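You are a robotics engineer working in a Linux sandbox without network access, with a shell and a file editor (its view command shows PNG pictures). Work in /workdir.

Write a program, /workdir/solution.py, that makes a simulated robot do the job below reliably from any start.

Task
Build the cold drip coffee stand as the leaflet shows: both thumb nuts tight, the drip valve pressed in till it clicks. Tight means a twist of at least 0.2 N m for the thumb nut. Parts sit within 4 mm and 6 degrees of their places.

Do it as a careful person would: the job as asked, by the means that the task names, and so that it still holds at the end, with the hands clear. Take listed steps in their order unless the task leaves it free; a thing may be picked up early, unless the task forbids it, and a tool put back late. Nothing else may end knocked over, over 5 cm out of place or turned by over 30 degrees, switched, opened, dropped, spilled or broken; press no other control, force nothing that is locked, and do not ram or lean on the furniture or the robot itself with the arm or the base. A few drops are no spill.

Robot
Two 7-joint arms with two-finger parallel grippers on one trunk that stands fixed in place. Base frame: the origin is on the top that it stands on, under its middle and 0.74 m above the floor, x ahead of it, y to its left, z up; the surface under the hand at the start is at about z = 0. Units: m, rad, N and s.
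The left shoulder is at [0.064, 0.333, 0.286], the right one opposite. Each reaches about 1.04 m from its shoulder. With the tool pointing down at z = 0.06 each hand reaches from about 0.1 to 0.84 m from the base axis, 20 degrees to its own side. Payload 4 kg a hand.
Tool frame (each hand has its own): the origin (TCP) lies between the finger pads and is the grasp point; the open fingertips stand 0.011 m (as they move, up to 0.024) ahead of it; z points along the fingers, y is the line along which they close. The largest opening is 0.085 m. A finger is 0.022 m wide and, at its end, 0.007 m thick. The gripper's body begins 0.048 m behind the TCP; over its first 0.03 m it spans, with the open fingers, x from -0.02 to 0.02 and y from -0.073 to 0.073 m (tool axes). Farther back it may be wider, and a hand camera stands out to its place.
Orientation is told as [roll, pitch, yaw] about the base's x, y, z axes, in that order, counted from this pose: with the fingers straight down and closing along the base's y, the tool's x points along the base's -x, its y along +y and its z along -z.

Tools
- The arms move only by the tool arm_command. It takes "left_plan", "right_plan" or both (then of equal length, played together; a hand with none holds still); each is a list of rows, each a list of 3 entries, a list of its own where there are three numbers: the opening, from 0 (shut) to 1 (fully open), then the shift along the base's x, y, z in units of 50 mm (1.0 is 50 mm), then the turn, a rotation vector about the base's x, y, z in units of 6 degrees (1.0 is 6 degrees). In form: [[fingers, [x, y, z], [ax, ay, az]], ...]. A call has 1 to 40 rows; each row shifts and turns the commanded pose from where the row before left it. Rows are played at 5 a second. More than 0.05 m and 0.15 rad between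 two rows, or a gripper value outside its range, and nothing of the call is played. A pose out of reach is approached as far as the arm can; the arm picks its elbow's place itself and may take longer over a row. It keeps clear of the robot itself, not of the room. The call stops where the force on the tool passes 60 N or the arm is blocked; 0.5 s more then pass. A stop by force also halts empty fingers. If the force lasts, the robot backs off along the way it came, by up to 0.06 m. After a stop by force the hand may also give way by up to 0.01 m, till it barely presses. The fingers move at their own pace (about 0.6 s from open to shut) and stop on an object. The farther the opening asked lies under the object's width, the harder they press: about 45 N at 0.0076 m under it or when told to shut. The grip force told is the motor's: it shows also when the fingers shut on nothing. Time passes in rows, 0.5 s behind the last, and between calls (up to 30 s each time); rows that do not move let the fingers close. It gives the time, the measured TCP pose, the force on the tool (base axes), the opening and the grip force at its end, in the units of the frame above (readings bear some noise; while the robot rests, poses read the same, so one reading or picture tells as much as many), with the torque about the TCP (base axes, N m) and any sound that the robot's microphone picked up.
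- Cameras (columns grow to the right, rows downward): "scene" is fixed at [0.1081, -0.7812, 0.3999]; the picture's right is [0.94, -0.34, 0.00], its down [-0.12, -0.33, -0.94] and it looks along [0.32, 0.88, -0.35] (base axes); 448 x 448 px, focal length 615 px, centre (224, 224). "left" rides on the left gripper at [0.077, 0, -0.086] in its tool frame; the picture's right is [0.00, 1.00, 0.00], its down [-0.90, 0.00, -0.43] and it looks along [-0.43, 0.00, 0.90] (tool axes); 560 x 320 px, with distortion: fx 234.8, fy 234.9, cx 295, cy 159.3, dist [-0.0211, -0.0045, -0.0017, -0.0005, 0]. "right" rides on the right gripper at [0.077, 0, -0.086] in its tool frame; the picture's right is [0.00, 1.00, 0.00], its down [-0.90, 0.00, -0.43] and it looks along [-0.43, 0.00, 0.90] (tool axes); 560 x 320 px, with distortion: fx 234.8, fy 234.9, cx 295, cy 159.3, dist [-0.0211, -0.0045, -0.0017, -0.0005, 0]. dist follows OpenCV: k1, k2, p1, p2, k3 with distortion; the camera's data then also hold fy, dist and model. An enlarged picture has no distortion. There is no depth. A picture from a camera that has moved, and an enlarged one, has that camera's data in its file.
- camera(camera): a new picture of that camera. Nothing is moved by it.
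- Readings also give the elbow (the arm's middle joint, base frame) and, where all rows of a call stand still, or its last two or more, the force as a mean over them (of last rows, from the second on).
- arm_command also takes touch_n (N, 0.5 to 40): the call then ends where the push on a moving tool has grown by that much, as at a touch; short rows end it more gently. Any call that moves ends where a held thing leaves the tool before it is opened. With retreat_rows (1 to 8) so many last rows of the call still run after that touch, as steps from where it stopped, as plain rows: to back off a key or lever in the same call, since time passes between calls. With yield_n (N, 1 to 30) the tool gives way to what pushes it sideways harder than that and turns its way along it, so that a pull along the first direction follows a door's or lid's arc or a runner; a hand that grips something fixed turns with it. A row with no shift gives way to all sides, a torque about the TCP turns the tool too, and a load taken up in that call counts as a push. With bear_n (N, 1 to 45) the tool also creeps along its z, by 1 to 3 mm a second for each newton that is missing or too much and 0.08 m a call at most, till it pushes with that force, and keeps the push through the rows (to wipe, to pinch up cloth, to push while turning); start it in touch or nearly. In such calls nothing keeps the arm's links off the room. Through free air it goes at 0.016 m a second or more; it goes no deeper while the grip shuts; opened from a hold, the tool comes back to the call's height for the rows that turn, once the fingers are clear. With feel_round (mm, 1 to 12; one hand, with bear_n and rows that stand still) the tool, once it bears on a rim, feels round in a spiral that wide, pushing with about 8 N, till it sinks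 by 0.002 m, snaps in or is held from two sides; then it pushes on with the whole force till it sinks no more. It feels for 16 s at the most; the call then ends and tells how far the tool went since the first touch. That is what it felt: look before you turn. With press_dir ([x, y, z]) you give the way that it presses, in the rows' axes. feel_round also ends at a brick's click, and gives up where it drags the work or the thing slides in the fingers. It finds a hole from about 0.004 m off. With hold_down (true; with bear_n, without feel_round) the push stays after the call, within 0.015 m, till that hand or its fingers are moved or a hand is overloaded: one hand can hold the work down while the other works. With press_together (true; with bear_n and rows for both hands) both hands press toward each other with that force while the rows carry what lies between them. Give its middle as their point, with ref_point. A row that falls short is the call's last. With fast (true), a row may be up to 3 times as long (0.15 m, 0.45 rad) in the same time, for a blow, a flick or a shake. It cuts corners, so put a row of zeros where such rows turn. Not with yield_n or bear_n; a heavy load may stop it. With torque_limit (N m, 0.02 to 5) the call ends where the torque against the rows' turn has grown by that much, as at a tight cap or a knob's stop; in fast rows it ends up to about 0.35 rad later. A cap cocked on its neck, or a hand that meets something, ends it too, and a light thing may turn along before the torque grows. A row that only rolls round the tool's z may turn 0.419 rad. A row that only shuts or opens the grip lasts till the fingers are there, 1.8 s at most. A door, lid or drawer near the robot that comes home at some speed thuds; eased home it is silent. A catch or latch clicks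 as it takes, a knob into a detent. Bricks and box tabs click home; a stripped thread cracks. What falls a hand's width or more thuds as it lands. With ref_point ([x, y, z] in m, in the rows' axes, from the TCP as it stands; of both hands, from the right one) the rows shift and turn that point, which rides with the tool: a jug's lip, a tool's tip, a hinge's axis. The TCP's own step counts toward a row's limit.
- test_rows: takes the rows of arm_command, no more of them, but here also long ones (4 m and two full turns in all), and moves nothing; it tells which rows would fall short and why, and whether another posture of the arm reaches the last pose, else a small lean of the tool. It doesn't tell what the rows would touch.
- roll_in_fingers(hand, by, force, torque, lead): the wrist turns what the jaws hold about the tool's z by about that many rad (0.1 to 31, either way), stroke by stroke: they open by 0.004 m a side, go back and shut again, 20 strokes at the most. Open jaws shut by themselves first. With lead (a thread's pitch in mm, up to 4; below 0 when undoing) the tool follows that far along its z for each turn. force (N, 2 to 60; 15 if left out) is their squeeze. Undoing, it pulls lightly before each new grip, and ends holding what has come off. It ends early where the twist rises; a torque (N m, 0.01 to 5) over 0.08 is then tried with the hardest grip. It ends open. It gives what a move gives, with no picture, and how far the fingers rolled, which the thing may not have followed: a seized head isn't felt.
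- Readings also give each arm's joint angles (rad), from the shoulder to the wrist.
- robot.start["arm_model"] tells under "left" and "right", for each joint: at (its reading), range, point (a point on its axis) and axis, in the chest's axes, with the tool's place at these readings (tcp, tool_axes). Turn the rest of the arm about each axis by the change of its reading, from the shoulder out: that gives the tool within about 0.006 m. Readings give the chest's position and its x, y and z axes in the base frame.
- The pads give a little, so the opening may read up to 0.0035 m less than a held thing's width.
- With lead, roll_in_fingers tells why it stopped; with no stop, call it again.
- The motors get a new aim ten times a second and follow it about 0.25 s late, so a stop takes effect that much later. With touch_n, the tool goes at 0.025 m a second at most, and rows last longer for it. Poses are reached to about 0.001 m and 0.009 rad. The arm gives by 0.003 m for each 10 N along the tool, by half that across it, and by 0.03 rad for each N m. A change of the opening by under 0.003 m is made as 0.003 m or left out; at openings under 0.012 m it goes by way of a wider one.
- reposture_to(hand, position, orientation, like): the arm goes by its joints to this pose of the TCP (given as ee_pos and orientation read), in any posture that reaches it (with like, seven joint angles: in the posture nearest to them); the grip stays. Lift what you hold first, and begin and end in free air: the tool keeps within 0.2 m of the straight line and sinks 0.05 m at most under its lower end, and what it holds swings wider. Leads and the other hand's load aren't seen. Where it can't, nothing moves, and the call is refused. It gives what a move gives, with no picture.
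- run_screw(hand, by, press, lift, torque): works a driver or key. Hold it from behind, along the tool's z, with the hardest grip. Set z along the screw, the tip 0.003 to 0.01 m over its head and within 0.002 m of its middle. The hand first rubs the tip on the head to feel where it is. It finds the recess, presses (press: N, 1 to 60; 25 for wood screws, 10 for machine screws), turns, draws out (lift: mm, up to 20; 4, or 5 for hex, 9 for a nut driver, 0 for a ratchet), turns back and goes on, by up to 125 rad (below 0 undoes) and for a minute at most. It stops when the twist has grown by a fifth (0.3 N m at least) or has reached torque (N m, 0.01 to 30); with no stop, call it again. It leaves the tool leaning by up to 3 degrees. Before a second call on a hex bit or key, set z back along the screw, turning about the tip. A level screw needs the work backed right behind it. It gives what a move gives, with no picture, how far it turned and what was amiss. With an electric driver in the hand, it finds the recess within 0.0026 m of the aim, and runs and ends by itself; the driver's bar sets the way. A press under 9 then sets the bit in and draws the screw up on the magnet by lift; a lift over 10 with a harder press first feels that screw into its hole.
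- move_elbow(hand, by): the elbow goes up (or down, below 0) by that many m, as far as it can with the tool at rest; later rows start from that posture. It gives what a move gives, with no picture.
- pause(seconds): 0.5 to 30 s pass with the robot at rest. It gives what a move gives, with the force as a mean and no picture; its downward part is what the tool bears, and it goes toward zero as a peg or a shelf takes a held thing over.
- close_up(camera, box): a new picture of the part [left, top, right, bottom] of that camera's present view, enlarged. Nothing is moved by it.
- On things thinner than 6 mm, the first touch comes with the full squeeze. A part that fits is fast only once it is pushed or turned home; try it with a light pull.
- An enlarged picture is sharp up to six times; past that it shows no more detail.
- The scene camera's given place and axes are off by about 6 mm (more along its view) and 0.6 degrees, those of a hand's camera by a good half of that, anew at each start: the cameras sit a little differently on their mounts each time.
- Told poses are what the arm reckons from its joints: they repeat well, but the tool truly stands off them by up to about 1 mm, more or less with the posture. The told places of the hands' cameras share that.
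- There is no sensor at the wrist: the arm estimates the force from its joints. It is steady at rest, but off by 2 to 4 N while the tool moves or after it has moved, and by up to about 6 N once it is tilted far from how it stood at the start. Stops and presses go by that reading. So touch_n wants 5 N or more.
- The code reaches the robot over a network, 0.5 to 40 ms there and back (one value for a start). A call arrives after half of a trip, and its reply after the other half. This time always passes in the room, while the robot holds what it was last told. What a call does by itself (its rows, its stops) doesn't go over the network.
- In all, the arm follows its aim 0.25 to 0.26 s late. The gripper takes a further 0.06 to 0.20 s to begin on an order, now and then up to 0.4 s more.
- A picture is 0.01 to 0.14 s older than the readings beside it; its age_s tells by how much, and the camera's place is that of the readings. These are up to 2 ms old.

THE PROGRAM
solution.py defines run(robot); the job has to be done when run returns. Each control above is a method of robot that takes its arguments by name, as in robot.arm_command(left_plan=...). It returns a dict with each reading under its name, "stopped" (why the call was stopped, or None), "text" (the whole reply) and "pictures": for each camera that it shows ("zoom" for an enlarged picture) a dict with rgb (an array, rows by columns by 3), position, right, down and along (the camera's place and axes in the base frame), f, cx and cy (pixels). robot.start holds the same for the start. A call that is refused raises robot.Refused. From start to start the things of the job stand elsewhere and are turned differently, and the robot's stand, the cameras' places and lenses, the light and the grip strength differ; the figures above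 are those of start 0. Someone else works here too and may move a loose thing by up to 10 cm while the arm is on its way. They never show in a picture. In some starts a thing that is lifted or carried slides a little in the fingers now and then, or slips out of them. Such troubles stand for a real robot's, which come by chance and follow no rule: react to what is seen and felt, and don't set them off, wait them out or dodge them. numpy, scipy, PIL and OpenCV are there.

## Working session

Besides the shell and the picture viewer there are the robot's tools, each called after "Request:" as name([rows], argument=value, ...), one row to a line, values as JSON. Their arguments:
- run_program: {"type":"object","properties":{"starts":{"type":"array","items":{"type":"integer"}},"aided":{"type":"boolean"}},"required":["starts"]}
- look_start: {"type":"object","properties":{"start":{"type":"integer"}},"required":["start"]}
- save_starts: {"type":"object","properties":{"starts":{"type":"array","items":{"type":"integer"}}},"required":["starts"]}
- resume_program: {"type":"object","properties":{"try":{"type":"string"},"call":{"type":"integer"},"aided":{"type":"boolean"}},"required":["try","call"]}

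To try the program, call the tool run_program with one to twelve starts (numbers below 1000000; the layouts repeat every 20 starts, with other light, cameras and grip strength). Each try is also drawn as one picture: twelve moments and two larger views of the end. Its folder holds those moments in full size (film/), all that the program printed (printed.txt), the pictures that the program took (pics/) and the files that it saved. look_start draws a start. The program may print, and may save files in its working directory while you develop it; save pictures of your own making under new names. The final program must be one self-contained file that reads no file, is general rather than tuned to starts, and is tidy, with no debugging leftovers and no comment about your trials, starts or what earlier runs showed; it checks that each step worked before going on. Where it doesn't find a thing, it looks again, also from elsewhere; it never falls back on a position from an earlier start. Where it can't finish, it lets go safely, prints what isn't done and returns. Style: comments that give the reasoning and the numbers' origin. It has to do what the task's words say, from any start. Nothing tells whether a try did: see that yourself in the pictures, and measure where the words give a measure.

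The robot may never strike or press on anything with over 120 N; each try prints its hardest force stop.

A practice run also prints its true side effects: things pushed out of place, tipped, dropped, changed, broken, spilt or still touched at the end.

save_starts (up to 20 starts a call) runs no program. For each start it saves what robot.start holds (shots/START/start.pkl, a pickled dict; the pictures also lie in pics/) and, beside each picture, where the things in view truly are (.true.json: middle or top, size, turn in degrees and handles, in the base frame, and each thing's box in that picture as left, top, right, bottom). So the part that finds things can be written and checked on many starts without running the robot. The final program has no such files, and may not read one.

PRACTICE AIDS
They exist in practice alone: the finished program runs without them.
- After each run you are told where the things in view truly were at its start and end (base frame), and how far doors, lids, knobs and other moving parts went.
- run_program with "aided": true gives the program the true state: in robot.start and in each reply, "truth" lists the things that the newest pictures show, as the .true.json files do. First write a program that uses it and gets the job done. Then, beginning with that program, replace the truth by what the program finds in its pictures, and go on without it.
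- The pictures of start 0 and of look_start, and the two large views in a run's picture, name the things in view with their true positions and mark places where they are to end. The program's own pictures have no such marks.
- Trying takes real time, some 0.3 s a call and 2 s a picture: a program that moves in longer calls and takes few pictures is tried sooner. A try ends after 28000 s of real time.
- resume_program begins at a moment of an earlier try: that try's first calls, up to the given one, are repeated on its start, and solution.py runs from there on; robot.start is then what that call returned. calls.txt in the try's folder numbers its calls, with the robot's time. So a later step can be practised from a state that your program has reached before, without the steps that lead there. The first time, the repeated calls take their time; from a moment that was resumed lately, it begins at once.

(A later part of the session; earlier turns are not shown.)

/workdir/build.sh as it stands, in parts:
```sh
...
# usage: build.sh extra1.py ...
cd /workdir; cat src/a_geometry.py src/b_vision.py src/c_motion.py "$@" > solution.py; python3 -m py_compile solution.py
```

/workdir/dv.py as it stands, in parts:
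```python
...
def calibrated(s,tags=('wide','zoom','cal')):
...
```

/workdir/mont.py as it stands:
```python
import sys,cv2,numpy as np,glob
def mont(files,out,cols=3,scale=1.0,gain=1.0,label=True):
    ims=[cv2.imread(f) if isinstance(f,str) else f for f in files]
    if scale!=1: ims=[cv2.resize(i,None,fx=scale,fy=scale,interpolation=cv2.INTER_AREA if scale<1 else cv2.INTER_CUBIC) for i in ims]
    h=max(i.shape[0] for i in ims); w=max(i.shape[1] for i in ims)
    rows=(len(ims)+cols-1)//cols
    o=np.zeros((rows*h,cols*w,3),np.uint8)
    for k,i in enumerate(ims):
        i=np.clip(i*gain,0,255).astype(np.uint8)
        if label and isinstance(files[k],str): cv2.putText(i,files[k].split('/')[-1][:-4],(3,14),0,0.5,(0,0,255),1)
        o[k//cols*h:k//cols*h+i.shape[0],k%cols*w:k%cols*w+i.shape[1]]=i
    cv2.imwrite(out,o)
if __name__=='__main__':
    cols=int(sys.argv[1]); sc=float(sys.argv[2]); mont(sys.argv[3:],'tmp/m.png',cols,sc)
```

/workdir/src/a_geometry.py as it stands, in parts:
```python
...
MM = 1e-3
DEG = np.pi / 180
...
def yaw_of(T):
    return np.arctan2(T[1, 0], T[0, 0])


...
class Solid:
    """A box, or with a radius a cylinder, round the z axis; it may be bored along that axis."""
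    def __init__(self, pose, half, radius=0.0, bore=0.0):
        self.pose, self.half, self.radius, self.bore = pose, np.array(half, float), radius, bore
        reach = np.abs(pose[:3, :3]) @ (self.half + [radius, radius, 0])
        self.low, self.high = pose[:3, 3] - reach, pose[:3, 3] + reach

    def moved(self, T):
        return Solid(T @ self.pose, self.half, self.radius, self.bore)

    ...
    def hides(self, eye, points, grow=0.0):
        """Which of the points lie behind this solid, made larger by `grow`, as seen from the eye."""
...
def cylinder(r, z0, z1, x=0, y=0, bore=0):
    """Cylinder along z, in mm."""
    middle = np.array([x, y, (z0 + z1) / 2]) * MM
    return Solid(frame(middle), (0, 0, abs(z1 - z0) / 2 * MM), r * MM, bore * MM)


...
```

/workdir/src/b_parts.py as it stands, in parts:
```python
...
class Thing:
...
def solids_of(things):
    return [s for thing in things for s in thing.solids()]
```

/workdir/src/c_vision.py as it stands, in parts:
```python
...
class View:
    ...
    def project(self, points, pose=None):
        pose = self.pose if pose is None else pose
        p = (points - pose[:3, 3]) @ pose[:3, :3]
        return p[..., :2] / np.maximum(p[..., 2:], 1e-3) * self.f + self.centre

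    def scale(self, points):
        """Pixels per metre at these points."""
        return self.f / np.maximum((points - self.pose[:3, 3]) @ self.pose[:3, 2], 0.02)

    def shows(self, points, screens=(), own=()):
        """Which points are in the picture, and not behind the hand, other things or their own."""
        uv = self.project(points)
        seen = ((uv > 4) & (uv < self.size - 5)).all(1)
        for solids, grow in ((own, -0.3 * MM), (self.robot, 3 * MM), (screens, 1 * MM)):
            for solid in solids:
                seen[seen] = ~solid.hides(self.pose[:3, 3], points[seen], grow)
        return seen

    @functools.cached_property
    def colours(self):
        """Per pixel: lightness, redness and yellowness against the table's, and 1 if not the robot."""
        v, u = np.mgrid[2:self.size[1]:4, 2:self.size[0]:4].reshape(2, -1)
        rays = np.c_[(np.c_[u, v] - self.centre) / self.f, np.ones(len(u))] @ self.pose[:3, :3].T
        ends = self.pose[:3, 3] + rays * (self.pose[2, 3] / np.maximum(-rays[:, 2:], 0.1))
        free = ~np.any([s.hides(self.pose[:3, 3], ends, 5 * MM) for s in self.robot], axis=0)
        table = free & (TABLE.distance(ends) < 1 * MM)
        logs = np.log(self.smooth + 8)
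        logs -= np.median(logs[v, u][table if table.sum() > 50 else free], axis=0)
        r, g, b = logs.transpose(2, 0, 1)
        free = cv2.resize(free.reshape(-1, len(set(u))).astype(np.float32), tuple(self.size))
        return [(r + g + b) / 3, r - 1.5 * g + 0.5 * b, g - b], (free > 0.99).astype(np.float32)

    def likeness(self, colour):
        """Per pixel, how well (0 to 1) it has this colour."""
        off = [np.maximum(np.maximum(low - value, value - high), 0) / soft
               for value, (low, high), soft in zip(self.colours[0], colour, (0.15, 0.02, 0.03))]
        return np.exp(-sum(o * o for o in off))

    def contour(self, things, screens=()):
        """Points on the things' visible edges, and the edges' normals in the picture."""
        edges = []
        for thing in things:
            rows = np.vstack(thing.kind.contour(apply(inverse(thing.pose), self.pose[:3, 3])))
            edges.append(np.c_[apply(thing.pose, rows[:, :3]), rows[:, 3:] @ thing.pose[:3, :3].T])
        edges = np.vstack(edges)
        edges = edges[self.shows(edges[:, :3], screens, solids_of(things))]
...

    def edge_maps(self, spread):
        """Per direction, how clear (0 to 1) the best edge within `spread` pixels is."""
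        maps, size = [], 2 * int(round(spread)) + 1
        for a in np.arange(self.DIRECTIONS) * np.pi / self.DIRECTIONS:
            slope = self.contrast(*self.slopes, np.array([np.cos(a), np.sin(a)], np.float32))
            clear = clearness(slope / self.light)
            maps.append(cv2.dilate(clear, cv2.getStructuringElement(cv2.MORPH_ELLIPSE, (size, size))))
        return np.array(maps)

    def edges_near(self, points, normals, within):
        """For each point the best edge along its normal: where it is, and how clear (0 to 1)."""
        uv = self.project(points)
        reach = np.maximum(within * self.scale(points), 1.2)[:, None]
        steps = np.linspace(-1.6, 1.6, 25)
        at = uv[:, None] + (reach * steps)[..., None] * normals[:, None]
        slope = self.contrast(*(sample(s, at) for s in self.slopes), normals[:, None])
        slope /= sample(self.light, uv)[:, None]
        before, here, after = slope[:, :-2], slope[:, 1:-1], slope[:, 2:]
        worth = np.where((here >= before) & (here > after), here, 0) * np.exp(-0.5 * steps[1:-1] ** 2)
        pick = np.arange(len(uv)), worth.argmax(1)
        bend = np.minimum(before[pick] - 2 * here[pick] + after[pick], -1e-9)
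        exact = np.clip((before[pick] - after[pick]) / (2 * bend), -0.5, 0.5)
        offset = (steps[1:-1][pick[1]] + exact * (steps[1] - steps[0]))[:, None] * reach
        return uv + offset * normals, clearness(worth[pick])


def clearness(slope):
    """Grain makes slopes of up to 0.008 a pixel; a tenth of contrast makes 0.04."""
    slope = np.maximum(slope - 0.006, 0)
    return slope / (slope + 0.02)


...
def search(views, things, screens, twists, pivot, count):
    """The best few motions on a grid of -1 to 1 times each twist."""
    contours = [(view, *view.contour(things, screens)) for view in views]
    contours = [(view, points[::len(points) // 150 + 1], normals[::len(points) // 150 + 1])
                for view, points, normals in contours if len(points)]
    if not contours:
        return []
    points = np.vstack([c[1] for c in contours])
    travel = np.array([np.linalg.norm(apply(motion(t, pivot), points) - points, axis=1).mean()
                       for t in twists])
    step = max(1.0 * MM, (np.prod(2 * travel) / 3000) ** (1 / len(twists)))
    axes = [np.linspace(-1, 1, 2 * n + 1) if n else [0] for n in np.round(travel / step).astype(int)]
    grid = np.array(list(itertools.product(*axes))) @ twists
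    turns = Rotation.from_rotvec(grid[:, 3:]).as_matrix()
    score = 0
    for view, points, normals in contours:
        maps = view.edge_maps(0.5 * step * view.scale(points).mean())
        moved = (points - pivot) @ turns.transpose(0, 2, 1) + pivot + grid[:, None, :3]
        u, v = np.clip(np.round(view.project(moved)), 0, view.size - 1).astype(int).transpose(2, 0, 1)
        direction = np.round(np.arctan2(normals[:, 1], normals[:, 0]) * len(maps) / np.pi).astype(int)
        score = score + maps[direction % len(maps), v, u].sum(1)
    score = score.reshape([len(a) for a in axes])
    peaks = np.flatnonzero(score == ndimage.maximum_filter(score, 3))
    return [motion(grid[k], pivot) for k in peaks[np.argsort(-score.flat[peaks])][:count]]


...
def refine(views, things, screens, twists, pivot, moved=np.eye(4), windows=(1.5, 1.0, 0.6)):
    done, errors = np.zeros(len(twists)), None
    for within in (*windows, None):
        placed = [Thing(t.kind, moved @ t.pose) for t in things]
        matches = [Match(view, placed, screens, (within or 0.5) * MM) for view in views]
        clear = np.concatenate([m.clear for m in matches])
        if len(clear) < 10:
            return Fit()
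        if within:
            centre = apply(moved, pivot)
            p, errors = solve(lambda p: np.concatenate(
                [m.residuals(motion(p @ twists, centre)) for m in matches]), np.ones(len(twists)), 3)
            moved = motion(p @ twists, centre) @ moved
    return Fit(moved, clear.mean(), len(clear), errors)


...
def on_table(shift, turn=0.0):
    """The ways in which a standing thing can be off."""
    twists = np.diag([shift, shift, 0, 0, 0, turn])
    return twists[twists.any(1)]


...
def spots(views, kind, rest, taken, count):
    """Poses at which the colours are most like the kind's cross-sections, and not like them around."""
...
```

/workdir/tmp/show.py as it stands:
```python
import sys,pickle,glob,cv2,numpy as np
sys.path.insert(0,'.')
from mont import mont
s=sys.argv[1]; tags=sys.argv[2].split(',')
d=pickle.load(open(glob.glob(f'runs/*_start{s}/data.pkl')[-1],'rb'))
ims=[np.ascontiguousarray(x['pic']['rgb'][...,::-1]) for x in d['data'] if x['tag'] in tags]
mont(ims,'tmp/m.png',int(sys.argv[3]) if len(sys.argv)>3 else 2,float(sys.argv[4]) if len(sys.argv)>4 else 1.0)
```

View /workdir/tmp/m.png

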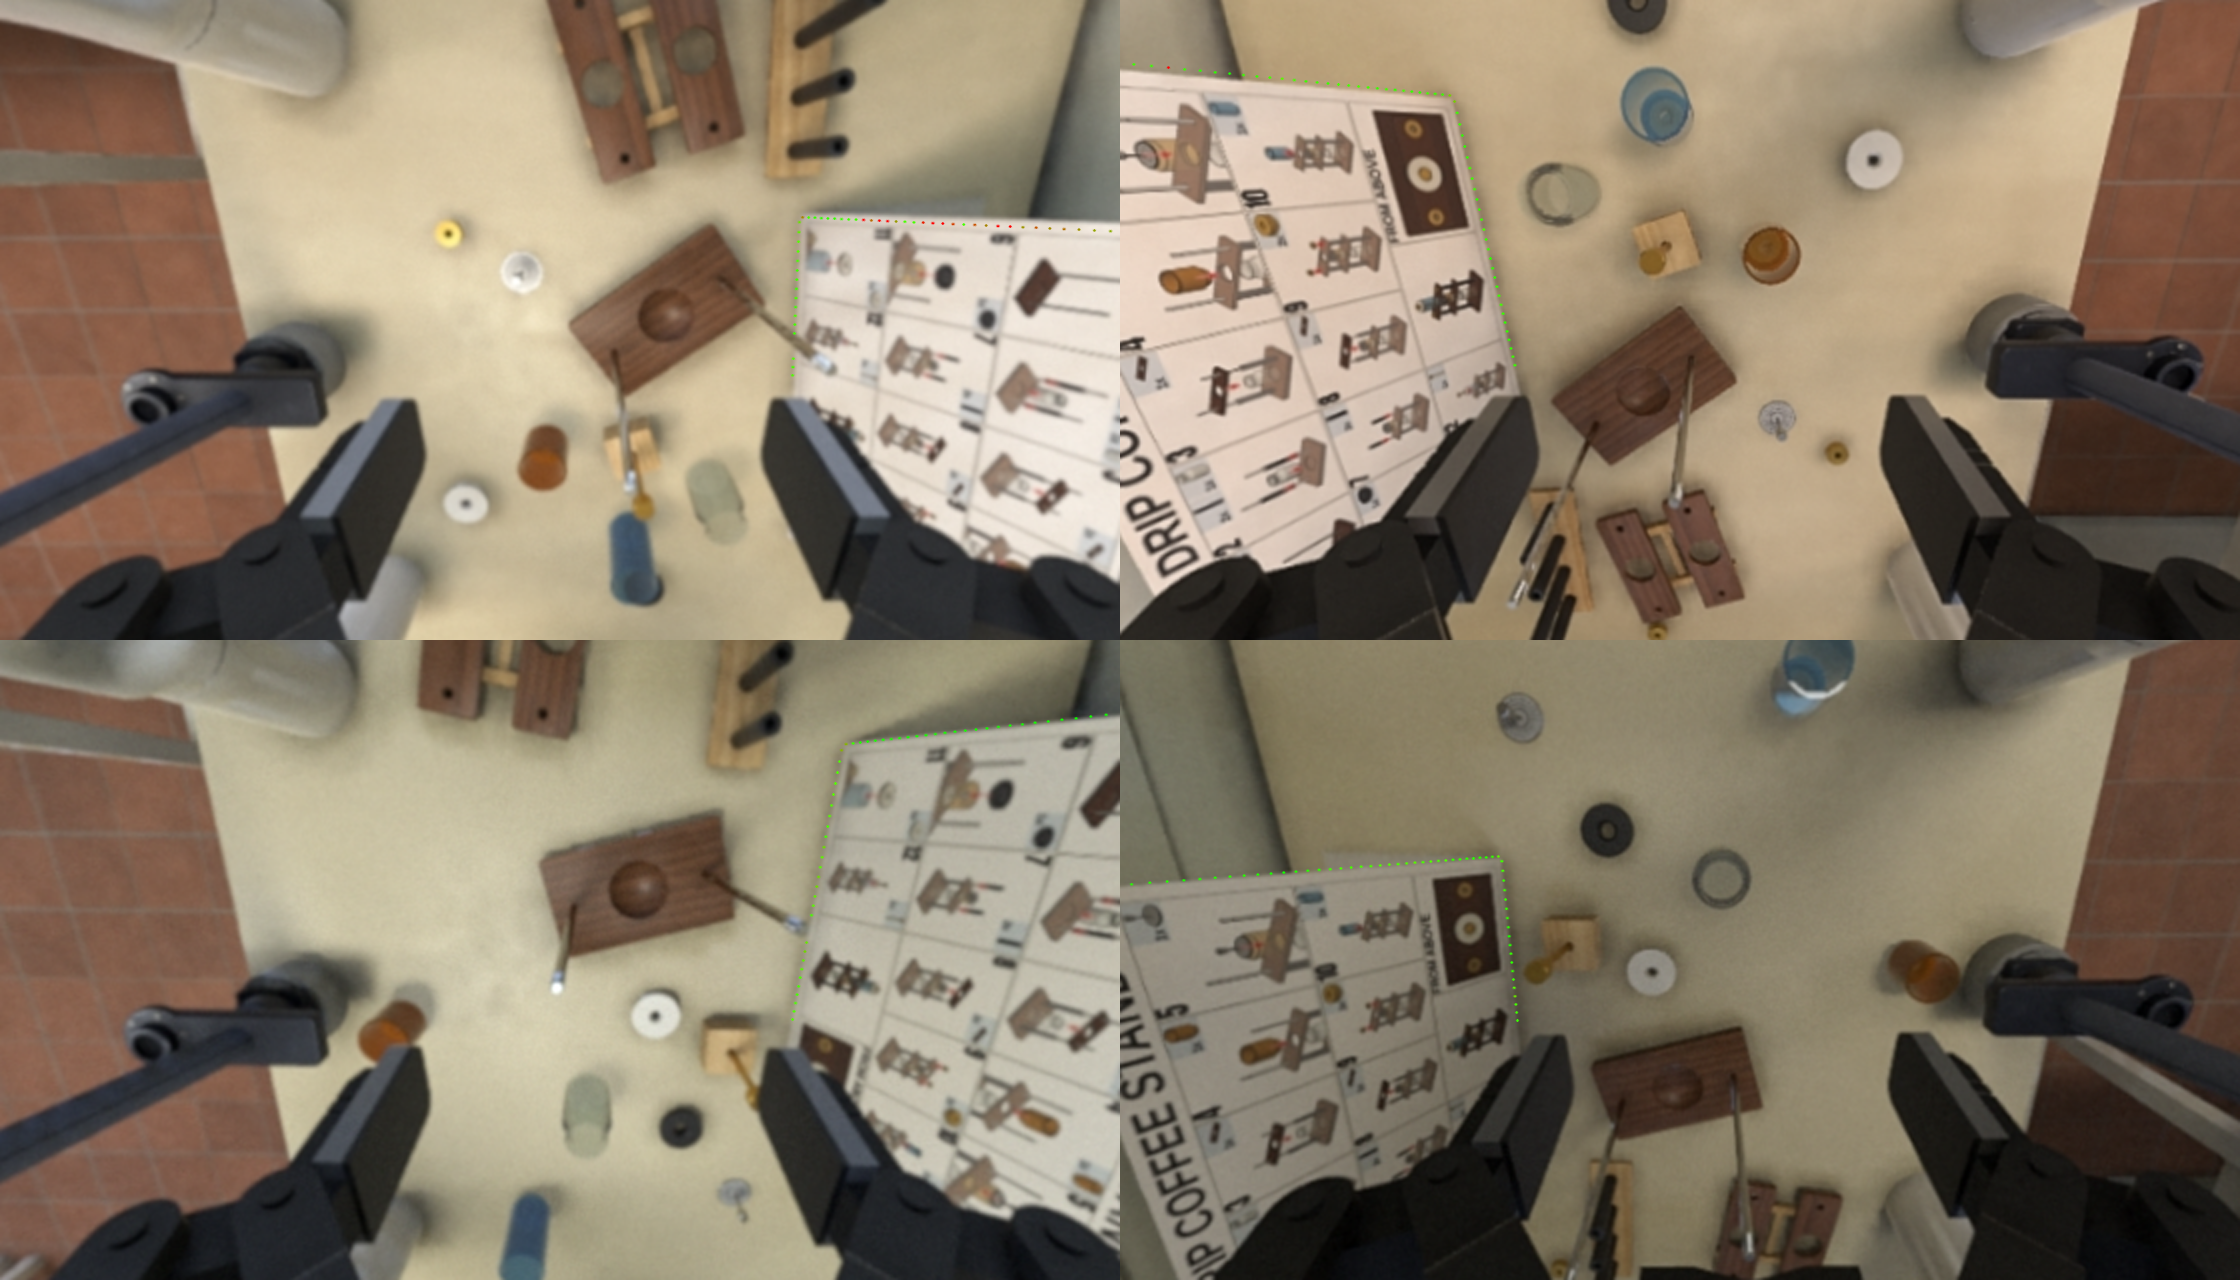

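```bash
cd /workdir && cat > tmp/t_det.py <<'E'
exec(open('/workdir/dv.py').read())
stats={}
for s in map(int,sys.argv[1:]):
    vs,th=calibrated(s,('wide','zoom'))
    found=[]; t0=time.time()
    fixed=[cylinder(52,0,335,60,330),cylinder(52,0,335,60,-330),cylinder(50,0,135)]
    for kind,n in ((BASE,1),(LEAFLET,1),(SHELF,2),(LONG,2),(SHORT,2),(TANK,1),(CUP,1),(NUT,2),(VALVE,1),(CUP_LID,1),(TANK_LID,1),(FILTER,1),(JUG,1)):
        sol=solids_of(found)
        sp=spots(vs,kind,kind.rest,fixed+[Solid(x.pose,x.half,x.radius) for x in sol],n+3)
        rows=[]
        for P,sc in sp:
            r=0.03 if kind is LEAFLET else 0.012
            f=fit(vs,[Thing(kind,P)],sol,on_table(r,0 if kind.round else 5*DEG),P[:3,3],2)
            Q=f.moved@P
            d=min([np.linalg.norm(Q[:2,3]-o.pose[:2,3]) for o in th if o.kind is kind]+[9])
            rows.append((f.support*np.sqrt(sc),Q,sc,f.support,f.points,d))
        rows.sort(key=lambda r:-r[0])
        keep=[]
        for r in rows:
            if all(np.linalg.norm(r[1][:2,3]-k[1][:2,3])>0.015 for k in keep): keep.append(r)
        found+=[Thing(kind,r[1]) for r in keep[:n]]
        stats.setdefault(kind.name,[]).append((s,keep[:n],keep[n:]))
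    print(s,round(time.time()-t0,1),end='; ',flush=True)
print()
for k,v in stats.items():
    print(k)
    print('   true ',' '.join(f'{r[2]:.2f}/{r[3]:.2f}({min(r[5]/MM,99):.1f})' for s,a,b in v for r in a))
    print('   false',' '.join(f'{b[0][2]:.2f}/{b[0][3]:.2f}' for s,a,b in v if b))
print([ (s,a[0][1][:2,3].round(3).tolist(),round(yaw_of(a[0][1])/DEG)) for s,a,b in stats['leaflet']])
E
(python3 tmp/t_det.py 24 25 26 27 28 29 30 31 > tmp/o1.txt & python3 tmp/t_det.py 32 33 34 35 36 37 38 39 > tmp/o2.txt; wait); cat tmp/o1.txt tmp/o2.txt
```

```text
24 27.0; 25 25.3; 26 27.6; 27 25.3; 28 26.4; 29 26.3; 30 26.3; 31 29.4; 
base
   true  0.80/0.76(0.8) 0.85/0.75(1.1) 0.82/0.81(1.4) 0.86/0.80(0.3) 0.86/0.79(1.9) 0.88/0.74(2.2) 0.82/0.79(0.7) 0.83/0.79(0.6)
   false 0.39/0.55 0.41/0.52 0.41/0.33 0.41/0.33 0.39/0.47 0.40/0.27 0.40/0.27 0.40/0.34
leaflet
   true  0.38/0.76(99.0) 0.30/0.69(99.0) 0.48/0.85(99.0) 0.41/0.80(99.0) 0.41/0.84(99.0) 0.41/0.80(99.0) 0.29/0.62(99.0) 0.49/0.78(99.0)
   false 0.36/0.55 0.26/0.43 0.48/0.50 0.41/0.31 0.42/0.45 0.42/0.42 0.30/0.58 0.41/0.53
shelf
   true  0.72/0.72(0.4) 0.70/0.70(0.5) 0.74/0.78(2.8) 0.77/0.71(2.5) 0.73/0.82(1.3) 0.74/0.79(1.0) 0.78/0.76(0.6) 0.78/0.76(0.7) 0.74/0.76(0.7) 0.77/0.74(1.1) 0.79/0.70(1.8) 0.76/0.64(2.2) 0.75/0.73(0.5) 0.75/0.72(0.8) 0.76/0.78(1.0) 0.77/0.74(0.6)
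   false 0.45/0.55 0.46/0.51 0.47/0.54 0.42/0.30 0.47/0.55 0.42/0.57 0.39/0.33 0.40/0.65
long sleeve
   true  0.64/0.89(1.1) 0.55/0.88(0.7) 0.57/0.86(2.0) 0.56/0.80(1.1) 0.61/0.85(1.6) 0.57/0.88(1.6) 0.55/0.82(0.6) 0.51/0.47(99.0) 0.65/0.87(0.6) 0.54/0.87(1.1) 0.64/0.86(2.7) 0.55/0.90(2.4) 0.54/0.84(1.5) 0.51/0.83(1.1) 0.62/0.80(0.2) 0.53/0.85(0.4)
   false 0.43/0.65 0.49/0.67 0.42/0.75 0.46/0.47 0.44/0.69 0.42/0.65 0.40/0.68 0.48/0.53
short sleeve
   true  0.65/0.86(0.8) 0.55/0.85(1.4) 0.63/0.79(0.7) 0.60/0.75(1.3) 0.68/0.90(1.6) 0.55/0.87(1.5) 0.51/0.86(1.4) 0.55/0.64(99.0) 0.64/0.86(1.1) 0.61/0.84(1.7) 0.60/0.86(2.4) 0.57/0.87(2.3) 0.59/0.87(0.6) 0.50/0.88(0.4) 0.56/0.90(0.3) 0.54/0.56(99.0)
   false 0.54/0.44 0.48/0.43 0.47/0.36 0.53/0.38 0.35/0.35 0.38/0.46 0.40/0.45 0.54/0.54
water tank
   true  0.56/0.67(1.8) 0.57/0.70(1.1) 0.66/0.74(0.4) 0.50/0.68(1.2) 0.59/0.66(2.5) 0.63/0.68(2.2) 0.59/0.72(0.9) 0.67/0.73(0.9)
   false 0.17/0.20 0.09/0.19 0.12/0.14 0.09/0.16
grounds cup
   true  0.44/0.62(2.3) 0.52/0.70(1.6) 0.53/0.75(0.2) 0.46/0.67(0.7) 0.59/0.79(1.1) 0.57/0.76(0.7) 0.53/0.68(1.8) 0.57/0.68(1.7)
   false 0.15/0.28 0.09/0.36 0.10/0.26 0.11/0.25 0.13/0.37 0.08/0.24 0.17/0.28 0.11/0.26
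thumb nut
   true  0.85/0.79(1.1) 0.85/0.78(1.5) 0.84/0.82(1.0) 0.87/0.78(2.7) 0.81/0.81(2.1) 0.81/0.76(0.2) 0.86/0.82(99.0) 0.81/0.79(1.0) 0.80/0.81(0.3) 0.86/0.77(1.3) 0.82/0.74(2.3) 0.67/0.73(0.7) 0.83/0.81(1.7) 0.85/0.77(1.3) 0.84/0.83(1.0) 0.80/0.84(0.9)
   false 0.81/0.55 0.51/0.46 0.53/0.45 0.52/0.43 0.84/0.56 0.52/0.41 0.76/0.53 0.52/0.33
drip valve
   true  0.50/0.71(0.8) 0.58/0.73(1.4) 0.45/0.73(0.3) 0.45/0.72(2.1) 0.64/0.69(99.0) 0.46/0.69(1.3) 0.59/0.76(2.5) 0.42/0.73(1.5)
   false 0.35/0.37 0.37/0.41 0.42/0.43 0.37/0.41 0.56/0.72 0.56/0.46 0.48/0.45 0.50/0.49
cup lid
   true  0.91/0.81(1.3) 0.68/0.77(2.6) 0.83/0.83(1.8) 0.85/0.76(1.9) 0.83/0.84(1.2) 0.89/0.82(0.8) 0.74/0.77(2.5) 0.81/0.80(99.0)
   false 0.52/0.35 0.54/0.39 0.60/0.32 0.71/0.38 0.55/0.36 0.37/0.42 0.71/0.34 0.40/0.38
tank lid
   true  0.86/0.80(1.3) 0.83/0.81(0.6) 0.86/0.80(1.4) 0.80/0.85(1.0) 0.86/0.81(1.6) 0.87/0.81(1.0) 0.86/0.85(0.3) 0.88/0.82(1.4)
   false 0.39/0.56 0.46/0.32 0.49/0.61 0.48/0.52 0.47/0.54 0.46/0.52 0.39/0.72 0.50/0.51
filter
   true  0.88/0.60(2.0) 0.82/0.66(1.9) 0.84/0.62(1.6) 0.85/0.68(0.8) 0.81/0.71(2.5) 0.83/0.56(1.1) 0.79/0.59(1.4) 0.82/0.61(0.6)
   false 0.46/0.56 0.44/0.39 0.25/0.27 0.24/0.21 0.44/0.52 0.46/0.50 0.30/0.26 0.25/0.34
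jug
   true  0.43/0.51(0.9) 0.52/0.59(2.1) 0.50/0.63(0.9) 0.51/0.59(0.7) 0.49/0.63(0.9) 0.52/0.56(2.5) 0.41/0.61(1.1) 0.55/0.60(1.3)
   false 0.40/0.20 0.29/0.17 0.30/0.15 0.13/0.19 0.30/0.21 0.41/0.21 0.16/0.24 0.21/0.10
[(24, [0.59, -0.039], -91), (25, [0.475, -0.031], -92), (26, [0.545, 0.029], -90), (27, [0.573, -0.001], -86), (28, [0.586, 0.0], -93), (29, [0.581, -0.039], -85), (30, [0.59, 0.04], -92), (31, [0.53, 0.082], -86)]
32 26.2; 33 27.5; 34 27.0; 35 25.1; 36 25.7; 37 26.4; 38 25.9; 39 28.0; 
base
   true  0.83/0.78(0.9) 0.82/0.79(1.6) 0.87/0.71(0.4) 0.83/0.76(1.2) 0.87/0.79(1.2) 0.86/0.71(0.5) 0.81/0.77(1.4) 0.86/0.72(0.4)
   false 0.40/0.35 0.38/0.37 0.53/0.40 0.40/0.29 0.51/0.23 0.41/0.45 0.41/0.50 0.39/0.31
leaflet
   true  0.27/0.50(99.0) 0.42/0.79(99.0) 0.48/0.72(99.0) 0.40/0.61(99.0) 0.27/0.71(99.0) 0.40/0.61(99.0) 0.34/0.76(99.0) 0.32/0.80(99.0)
   false 0.29/0.17 0.36/0.34 0.37/0.45 0.40/0.47 0.28/0.53 0.40/0.45 0.31/0.45 0.33/0.58
shelf
   true  0.77/0.77(1.5) 0.75/0.73(0.8) 0.71/0.77(1.3) 0.72/0.73(1.2) 0.76/0.76(2.5) 0.78/0.74(1.5) 0.79/0.70(1.2) 0.79/0.69(1.6) 0.75/0.73(0.9) 0.75/0.73(1.2) 0.76/0.72(0.8) 0.79/0.68(0.4) 0.77/0.78(1.5) 0.74/0.73(1.9) 0.77/0.72(1.6) 0.80/0.69(1.7)
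   false 0.39/0.38 0.41/0.47 0.42/0.64 0.44/0.43 0.44/0.41 0.51/0.52 0.48/0.46 0.43/0.29
long sleeve
   true  0.46/0.84(1.1) 0.43/0.87(1.6) 0.53/0.88(1.4) 0.55/0.86(2.0) 0.56/0.86(1.7) 0.56/0.85(2.3) 0.61/0.87(0.3) 0.63/0.79(1.4) 0.50/0.78(0.8) 0.50/0.76(1.2) 0.54/0.85(0.3) 0.51/0.81(0.9) 0.52/0.87(2.0) 0.47/0.87(1.5) 0.55/0.81(0.2) 0.52/0.77(0.2)
   false 0.49/0.50 0.36/0.48 0.38/0.66 0.39/0.59 0.43/0.64 0.34/0.54 0.35/0.65 0.38/0.70
short sleeve
   true  0.50/0.83(0.6) 0.45/0.81(1.1) 0.55/0.80(1.6) 0.48/0.83(1.7) 0.62/0.86(1.8) 0.57/0.86(2.3) 0.61/0.84(1.2) 0.58/0.76(1.8) 0.55/0.78(2.6) 0.53/0.77(1.8) 0.55/0.84(1.0) 0.54/0.80(1.2) 0.57/0.82(1.6) 0.48/0.80(2.0) 0.54/0.84(0.7) 0.52/0.83(0.8)
   false 0.55/0.61 0.50/0.33 0.47/0.40 0.39/0.47 0.43/0.63 0.51/0.42 0.40/0.42 0.54/0.58
water tank
   true  0.56/0.66(1.4) 0.51/0.76(2.3) 0.56/0.62(1.1) 0.51/0.68(1.1) 0.48/0.70(0.6) 0.64/0.80(0.4) 0.49/0.61(1.4) 0.48/0.62(1.1)
   false 0.17/0.32 0.32/0.27
grounds cup
   true  0.45/0.74(0.9) 0.47/0.69(0.7) 0.49/0.78(1.1) 0.53/0.75(0.8) 0.60/0.82(0.6) 0.60/0.76(0.8) 0.60/0.77(1.5) 0.42/0.69(0.5)
   false 0.12/0.36 0.10/0.27 0.09/0.30 0.13/0.32 0.09/0.31 0.08/0.35 0.10/0.25 0.12/0.34
thumb nut
   true  0.81/0.76(2.8) 0.68/0.75(1.9) 0.80/0.82(1.2) 0.84/0.77(2.5) 0.82/0.83(2.2) 0.78/0.83(2.5) 0.85/0.82(0.5) 0.78/0.80(0.8) 0.86/0.74(0.9) 0.83/0.67(1.5) 0.81/0.81(1.0) 0.83/0.78(0.7) 0.87/0.75(2.4) 0.81/0.76(2.0) 0.82/0.74(0.3) 0.77/0.76(99.0)
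   false 0.45/0.35 0.30/0.25 0.53/0.42 0.85/0.60 0.44/0.43 0.52/0.47 0.52/0.51 0.82/0.39
drip valve
   true  0.44/0.75(1.0) 0.56/0.77(1.7) 0.59/0.78(0.6) 0.60/0.76(99.0) 0.44/0.74(2.7) 0.61/0.76(1.8) 0.57/0.76(0.9) 0.47/0.69(0.5)
   false 0.38/0.36 0.62/0.73 0.65/0.73 0.42/0.73 0.35/0.37 0.63/0.69 0.35/0.46 0.43/0.39
cup lid
   true  0.87/0.81(1.1) 0.87/0.81(0.8) 0.88/0.87(0.4) 0.88/0.87(1.4) 0.86/0.83(0.8) 0.71/0.82(1.0) 0.82/0.81(1.7) 0.89/0.80(0.8)
   false 0.46/0.40 0.71/0.31 0.65/0.30 0.58/0.33 0.61/0.36 0.54/0.42 0.50/0.40 0.62/0.30
tank lid
   true  0.71/0.85(0.2) 0.80/0.79(1.4) 0.64/0.82(0.6) 0.78/0.78(2.2) 0.79/0.82(2.1) 0.88/0.85(1.1) 0.87/0.85(1.6) 0.88/0.82(0.4)
   false 0.50/0.36 0.45/0.59 0.46/0.49 0.48/0.55 0.36/0.87 0.57/0.94 0.46/0.46 0.45/0.79
filter
   true  0.78/0.71(0.5) 0.83/0.59(1.0) 0.85/0.70(1.1) 0.82/0.69(1.1) 0.80/0.59(0.8) 0.86/0.57(0.6) 0.84/0.61(1.1) 0.68/0.66(1.2)
   false 0.25/0.24 0.34/0.24 0.25/0.24 0.48/0.54 0.38/0.23 0.48/0.48 0.43/0.72 0.26/0.43
jug
   true  0.51/0.58(1.7) 0.29/0.65(2.1) 0.53/0.63(0.5) 0.58/0.55(1.8) 0.50/0.62(1.0) 0.57/0.60(1.4) 0.45/0.64(1.2) 0.25/0.65(0.3)
   false 0.20/0.16 0.23/0.19 0.31/0.18 0.36/0.22 0.21/0.26 0.26/0.25 0.09/0.18 0.09/0.19
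[(32, [0.508, 0.075], -88), (33, [0.562, 0.014], -90), (34, [0.525, 0.027], -92), (35, [0.586, 0.013], -93), (36, [0.596, -0.126], -90), (37, [0.552, -0.024], -88), (38, [0.572, 0.054], -91), (39, [0.581, 0.073], -92)]
```

```bash
cd /workdir && python3 - <<'E'
s=open('src/c_vision.py').read()
a=s.index('    def edge_maps('); b=s.index('    def edges_near(')
s=s[:a]+'''    @functools.cached_property
    def edge_maps(self):
        """For each direction of the normal, how clear (0 to 255) an edge each pixel is."""
        xx, yy, xy = ((self.slopes[i] * self.slopes[k]).sum(2) for i, k in ((0, 0), (1, 1), (0, 1)))
        across = [np.sqrt(np.abs(c * c * xx + s * s * yy + 2 * c * s * xy)) / self.light
                  for c, s in rot_z_rows(self.DIRECTIONS)]
        along = np.roll(across, self.DIRECTIONS // 2, axis=0)
        return (255 * clearness(across - 0.6 * along)).astype(np.uint8)

    def edge_scores(self, points, normals, spread):
        """For rows of points, the summed clearness of the best edges within `spread` pixels."""
        uv = np.clip(np.round(self.project(points)), 0, self.size - 1).astype(int)
        n = int(round(spread))
        low, high = np.maximum(uv.min((0, 1)) - n, 0), uv.max((0, 1)) + n + 1
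        disc = cv2.getStructuringElement(cv2.MORPH_ELLIPSE, (2 * n + 1, 2 * n + 1))
        maps = np.array([cv2.dilate(m[low[1]:high[1], low[0]:high[0]], disc) for m in self.edge_maps])
        direction = np.round(np.arctan2(normals[:, 1], normals[:, 0]) * len(maps) / np.pi).astype(int)
        return maps[direction % len(maps), uv[..., 1] - low[1], uv[..., 0] - low[0]].sum(1, dtype=int)

'''+s[b:]
s=s.replace('''                  for c, s in rot_z_rows(self.DIRECTIONS)]''','''                  for c, s in zip(np.cos(angles).tolist(), np.sin(angles).tolist())]''')
s=s.replace('''        xx, yy, xy = ((self.slopes''','''        angles = np.arange(self.DIRECTIONS) * np.pi / self.DIRECTIONS
        xx, yy, xy = ((self.slopes''')
a=s.index('        maps = view.edge_maps('); b=s.index('    score = score.reshape(')
s=s[:a]+'''        moved = (points - pivot) @ turns.transpose(0, 2, 1) + pivot + grid[:, None, :3]
        score = score + view.edge_scores(moved, normals, 0.5 * step * view.scale(points).mean())
'''+s[b:]
s=s.replace('''        for solids, grow in ((own, -0.3 * MM), (self.robot, 3 * MM), (screens, 1 * MM)):
            for solid in solids:
                seen[seen] = ~solid.hides(self.pose[:3, 3], points[seen], grow)
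        return seen
''','''        eye, middle = self.pose[:3, 3], points.mean(0)
        ray, spread = middle - eye, np.linalg.norm(points - middle, axis=1).max() + 5 * MM
        for solids, grow in ((own, -0.3 * MM), (self.robot, 3 * MM), (screens, 1 * MM)):
            for solid in solids:
                part = np.clip((solid.pose[:3, 3] - eye) @ ray / (ray @ ray), 0, 1)
                aside = np.linalg.norm(eye + part * ray - solid.pose[:3, 3])
                if aside < spread + solid.size and seen.any():
                    seen[seen] = ~solid.hides(eye, points[seen], grow)
        return seen
''')
s=s.replace("    done, errors = np.zeros(len(twists)), None\n","    errors = None\n")
open('src/c_vision.py','w').write(s)
s=open('src/a_geometry.py').read()
s=s.replace('''        self.low, self.high = pose[:3, 3] - reach, pose[:3, 3] + reach
''','''        self.low, self.high = pose[:3, 3] - reach, pose[:3, 3] + reach
        self.size = np.sqrt(self.half @ self.half + radius ** 2)
''')
open('src/a_geometry.py','w').write(s)
s=open('tmp/t_det.py').read()
s=s.replace("        found+=[","        if len(sys.argv)<5: print(kind.name,[(r[1][:2,3].round(3).tolist(),round(float(r[2]),2),round(float(r[3]),2),r[4]) for r in keep[:n+2]],[o.pose[:2,3].tolist() for o in th if o.kind is kind])\n        found+=[")
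open('tmp/t_det.py','w').write(s)
E
python3 tmp/t_det.py 27 28 31 | grep -E "sleeve \[|valve \[|lid \[|nut \[|^[0-9]"; python3 tmp/show.py 27 wide,zoom 2 1.5
```

```text
long sleeve [([0.526, 0.421], 0.55, 0.82, 248), ([0.551, -0.489], 0.51, 0.47, 248), ([0.594, 0.222], 0.46, 0.47, 221), ([0.634, 0.217], 0.42, 0.28, 122)] [[0.526, 0.42], [0.553, 0.378]]
short sleeve [([0.607, 0.293], 0.51, 0.86, 316), ([0.539, -0.491], 0.55, 0.64, 182), ([0.578, -0.49], 0.53, 0.38, 30), ([0.6, 0.21], 0.47, 0.34, 128)] [[0.579, 0.336], [0.606, 0.294]]
thumb nut [([0.17, 0.402], 0.86, 0.82, 168), ([0.51, 0.51], 0.81, 0.79, 168), ([0.469, -0.042], 0.52, 0.43, 337), ([0.47, 0.035], 0.12, 0.16, 437)] [[0.511, 0.51]]
drip valve [([0.439, -0.073], 0.45, 0.72, 443), ([0.208, 0.428], 0.37, 0.41, 210), ([0.472, 0.513], 0.37, 0.37, 202)] [[0.439, -0.071]]
cup lid [([0.206, -0.082], 0.85, 0.76, 541), ([0.063, 0.024], 0.71, 0.38, 397), ([0.598, 0.329], 0.42, 0.36, 620)] [[0.205, -0.081]]
tank lid [([0.21, -0.26], 0.8, 0.85, 583), ([0.599, -0.068], 0.48, 0.52, 76), ([0.585, 0.195], 0.4, 0.55, 121)] [[0.21, -0.259]]
27 10.7; base [([0.394, 0.034], 0.86, 0.79, 1616), ([0.131, 0.69], 0.39, 0.47, 206), ([0.226, 0.308], 0.41, 0.31, 1378)] [[0.394, 0.036]]
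long sleeve [([0.515, 0.381], 0.65, 0.87, 246), ([0.509, 0.33], 0.54, 0.87, 373), ([0.496, 0.231], 0.44, 0.69, 394), ([0.503, 0.281], 0.41, 0.68, 354)] [[0.515, 0.381], [0.509, 0.331]]
short sleeve [([0.496, 0.231], 0.64, 0.86, 356), ([0.502, 0.28], 0.61, 0.84, 307), ([0.173, -0.192], 0.35, 0.35, 352), ([0.525, 0.373], 0.54, 0.0, 0)] [[0.502, 0.282], [0.496, 0.232]]
thumb nut [([0.296, 0.46], 0.8, 0.81, 154), ([0.41, 0.364], 0.86, 0.77, 274), ([0.561, -0.105], 0.84, 0.56, 168), ([0.612, -0.142], 0.08, 0.0, 0)] [[0.409, 0.365], [0.296, 0.46]]
drip valve [([0.306, 0.472], 0.64, 0.69, 100), ([0.511, -0.122], 0.56, 0.72, 311), ([0.395, 0.398], 0.39, 0.42, 202)] [[0.512, -0.119]]
cup lid [([0.154, -0.193], 0.83, 0.84, 486), ([0.562, 0.658], 0.55, 0.36, 168), ([0.635, 0.658], 0.47, 0.3, 143)] [[0.154, -0.192]]
tank lid [([0.365, -0.407], 0.86, 0.81, 236), ([0.604, -0.049], 0.47, 0.54, 82), ([0.048, -0.626], 0.44, 0.49, 67)] [[0.367, -0.407]]
28 10.1; base [([0.203, 0.153], 0.83, 0.79, 1537), ([0.345, 0.404], 0.4, 0.34, 912), ([0.21, 0.215], 0.39, 0.31, 1574)] [[0.203, 0.153]]
long sleeve [([0.434, 0.447], 0.62, 0.8, 246), ([0.431, 0.397], 0.53, 0.85, 246), ([0.592, -0.489], 0.48, 0.53, 224), ([0.611, -0.489], 0.4, 0.55, 195)] [[0.434, 0.447], [0.431, 0.397]]
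short sleeve [([0.427, 0.297], 0.56, 0.9, 335), ([0.613, -0.489], 0.54, 0.57, 179), ([0.536, -0.487], 0.54, 0.54, 200), ([0.44, 0.385], 0.6, 0.0, 0)] [[0.429, 0.347], [0.427, 0.297]]
thumb nut [([0.137, 0.435], 0.84, 0.83, 168), ([0.231, 0.534], 0.8, 0.84, 166), ([0.496, -0.078], 0.52, 0.33, 409), ([0.498, -0.193], 0.17, 0.15, 336)] [[0.136, 0.435], [0.23, 0.534]]
drip valve [([0.462, -0.101], 0.42, 0.73, 444), ([0.256, 0.53], 0.5, 0.49, 176), ([0.183, 0.453], 0.33, 0.42, 216)] [[0.462, -0.1]]
cup lid [([0.181, -0.039], 0.81, 0.8, 641), ([0.451, 0.454], 0.4, 0.38, 198), ([0.06, 0.023], 0.56, 0.3, 327)] []
tank lid [([0.395, -0.008], 0.88, 0.82, 676), ([0.557, 0.025], 0.5, 0.51, 189), ([0.546, 0.273], 0.44, 0.44, 162)] [[0.394, -0.007]]
31 10.8; 
```

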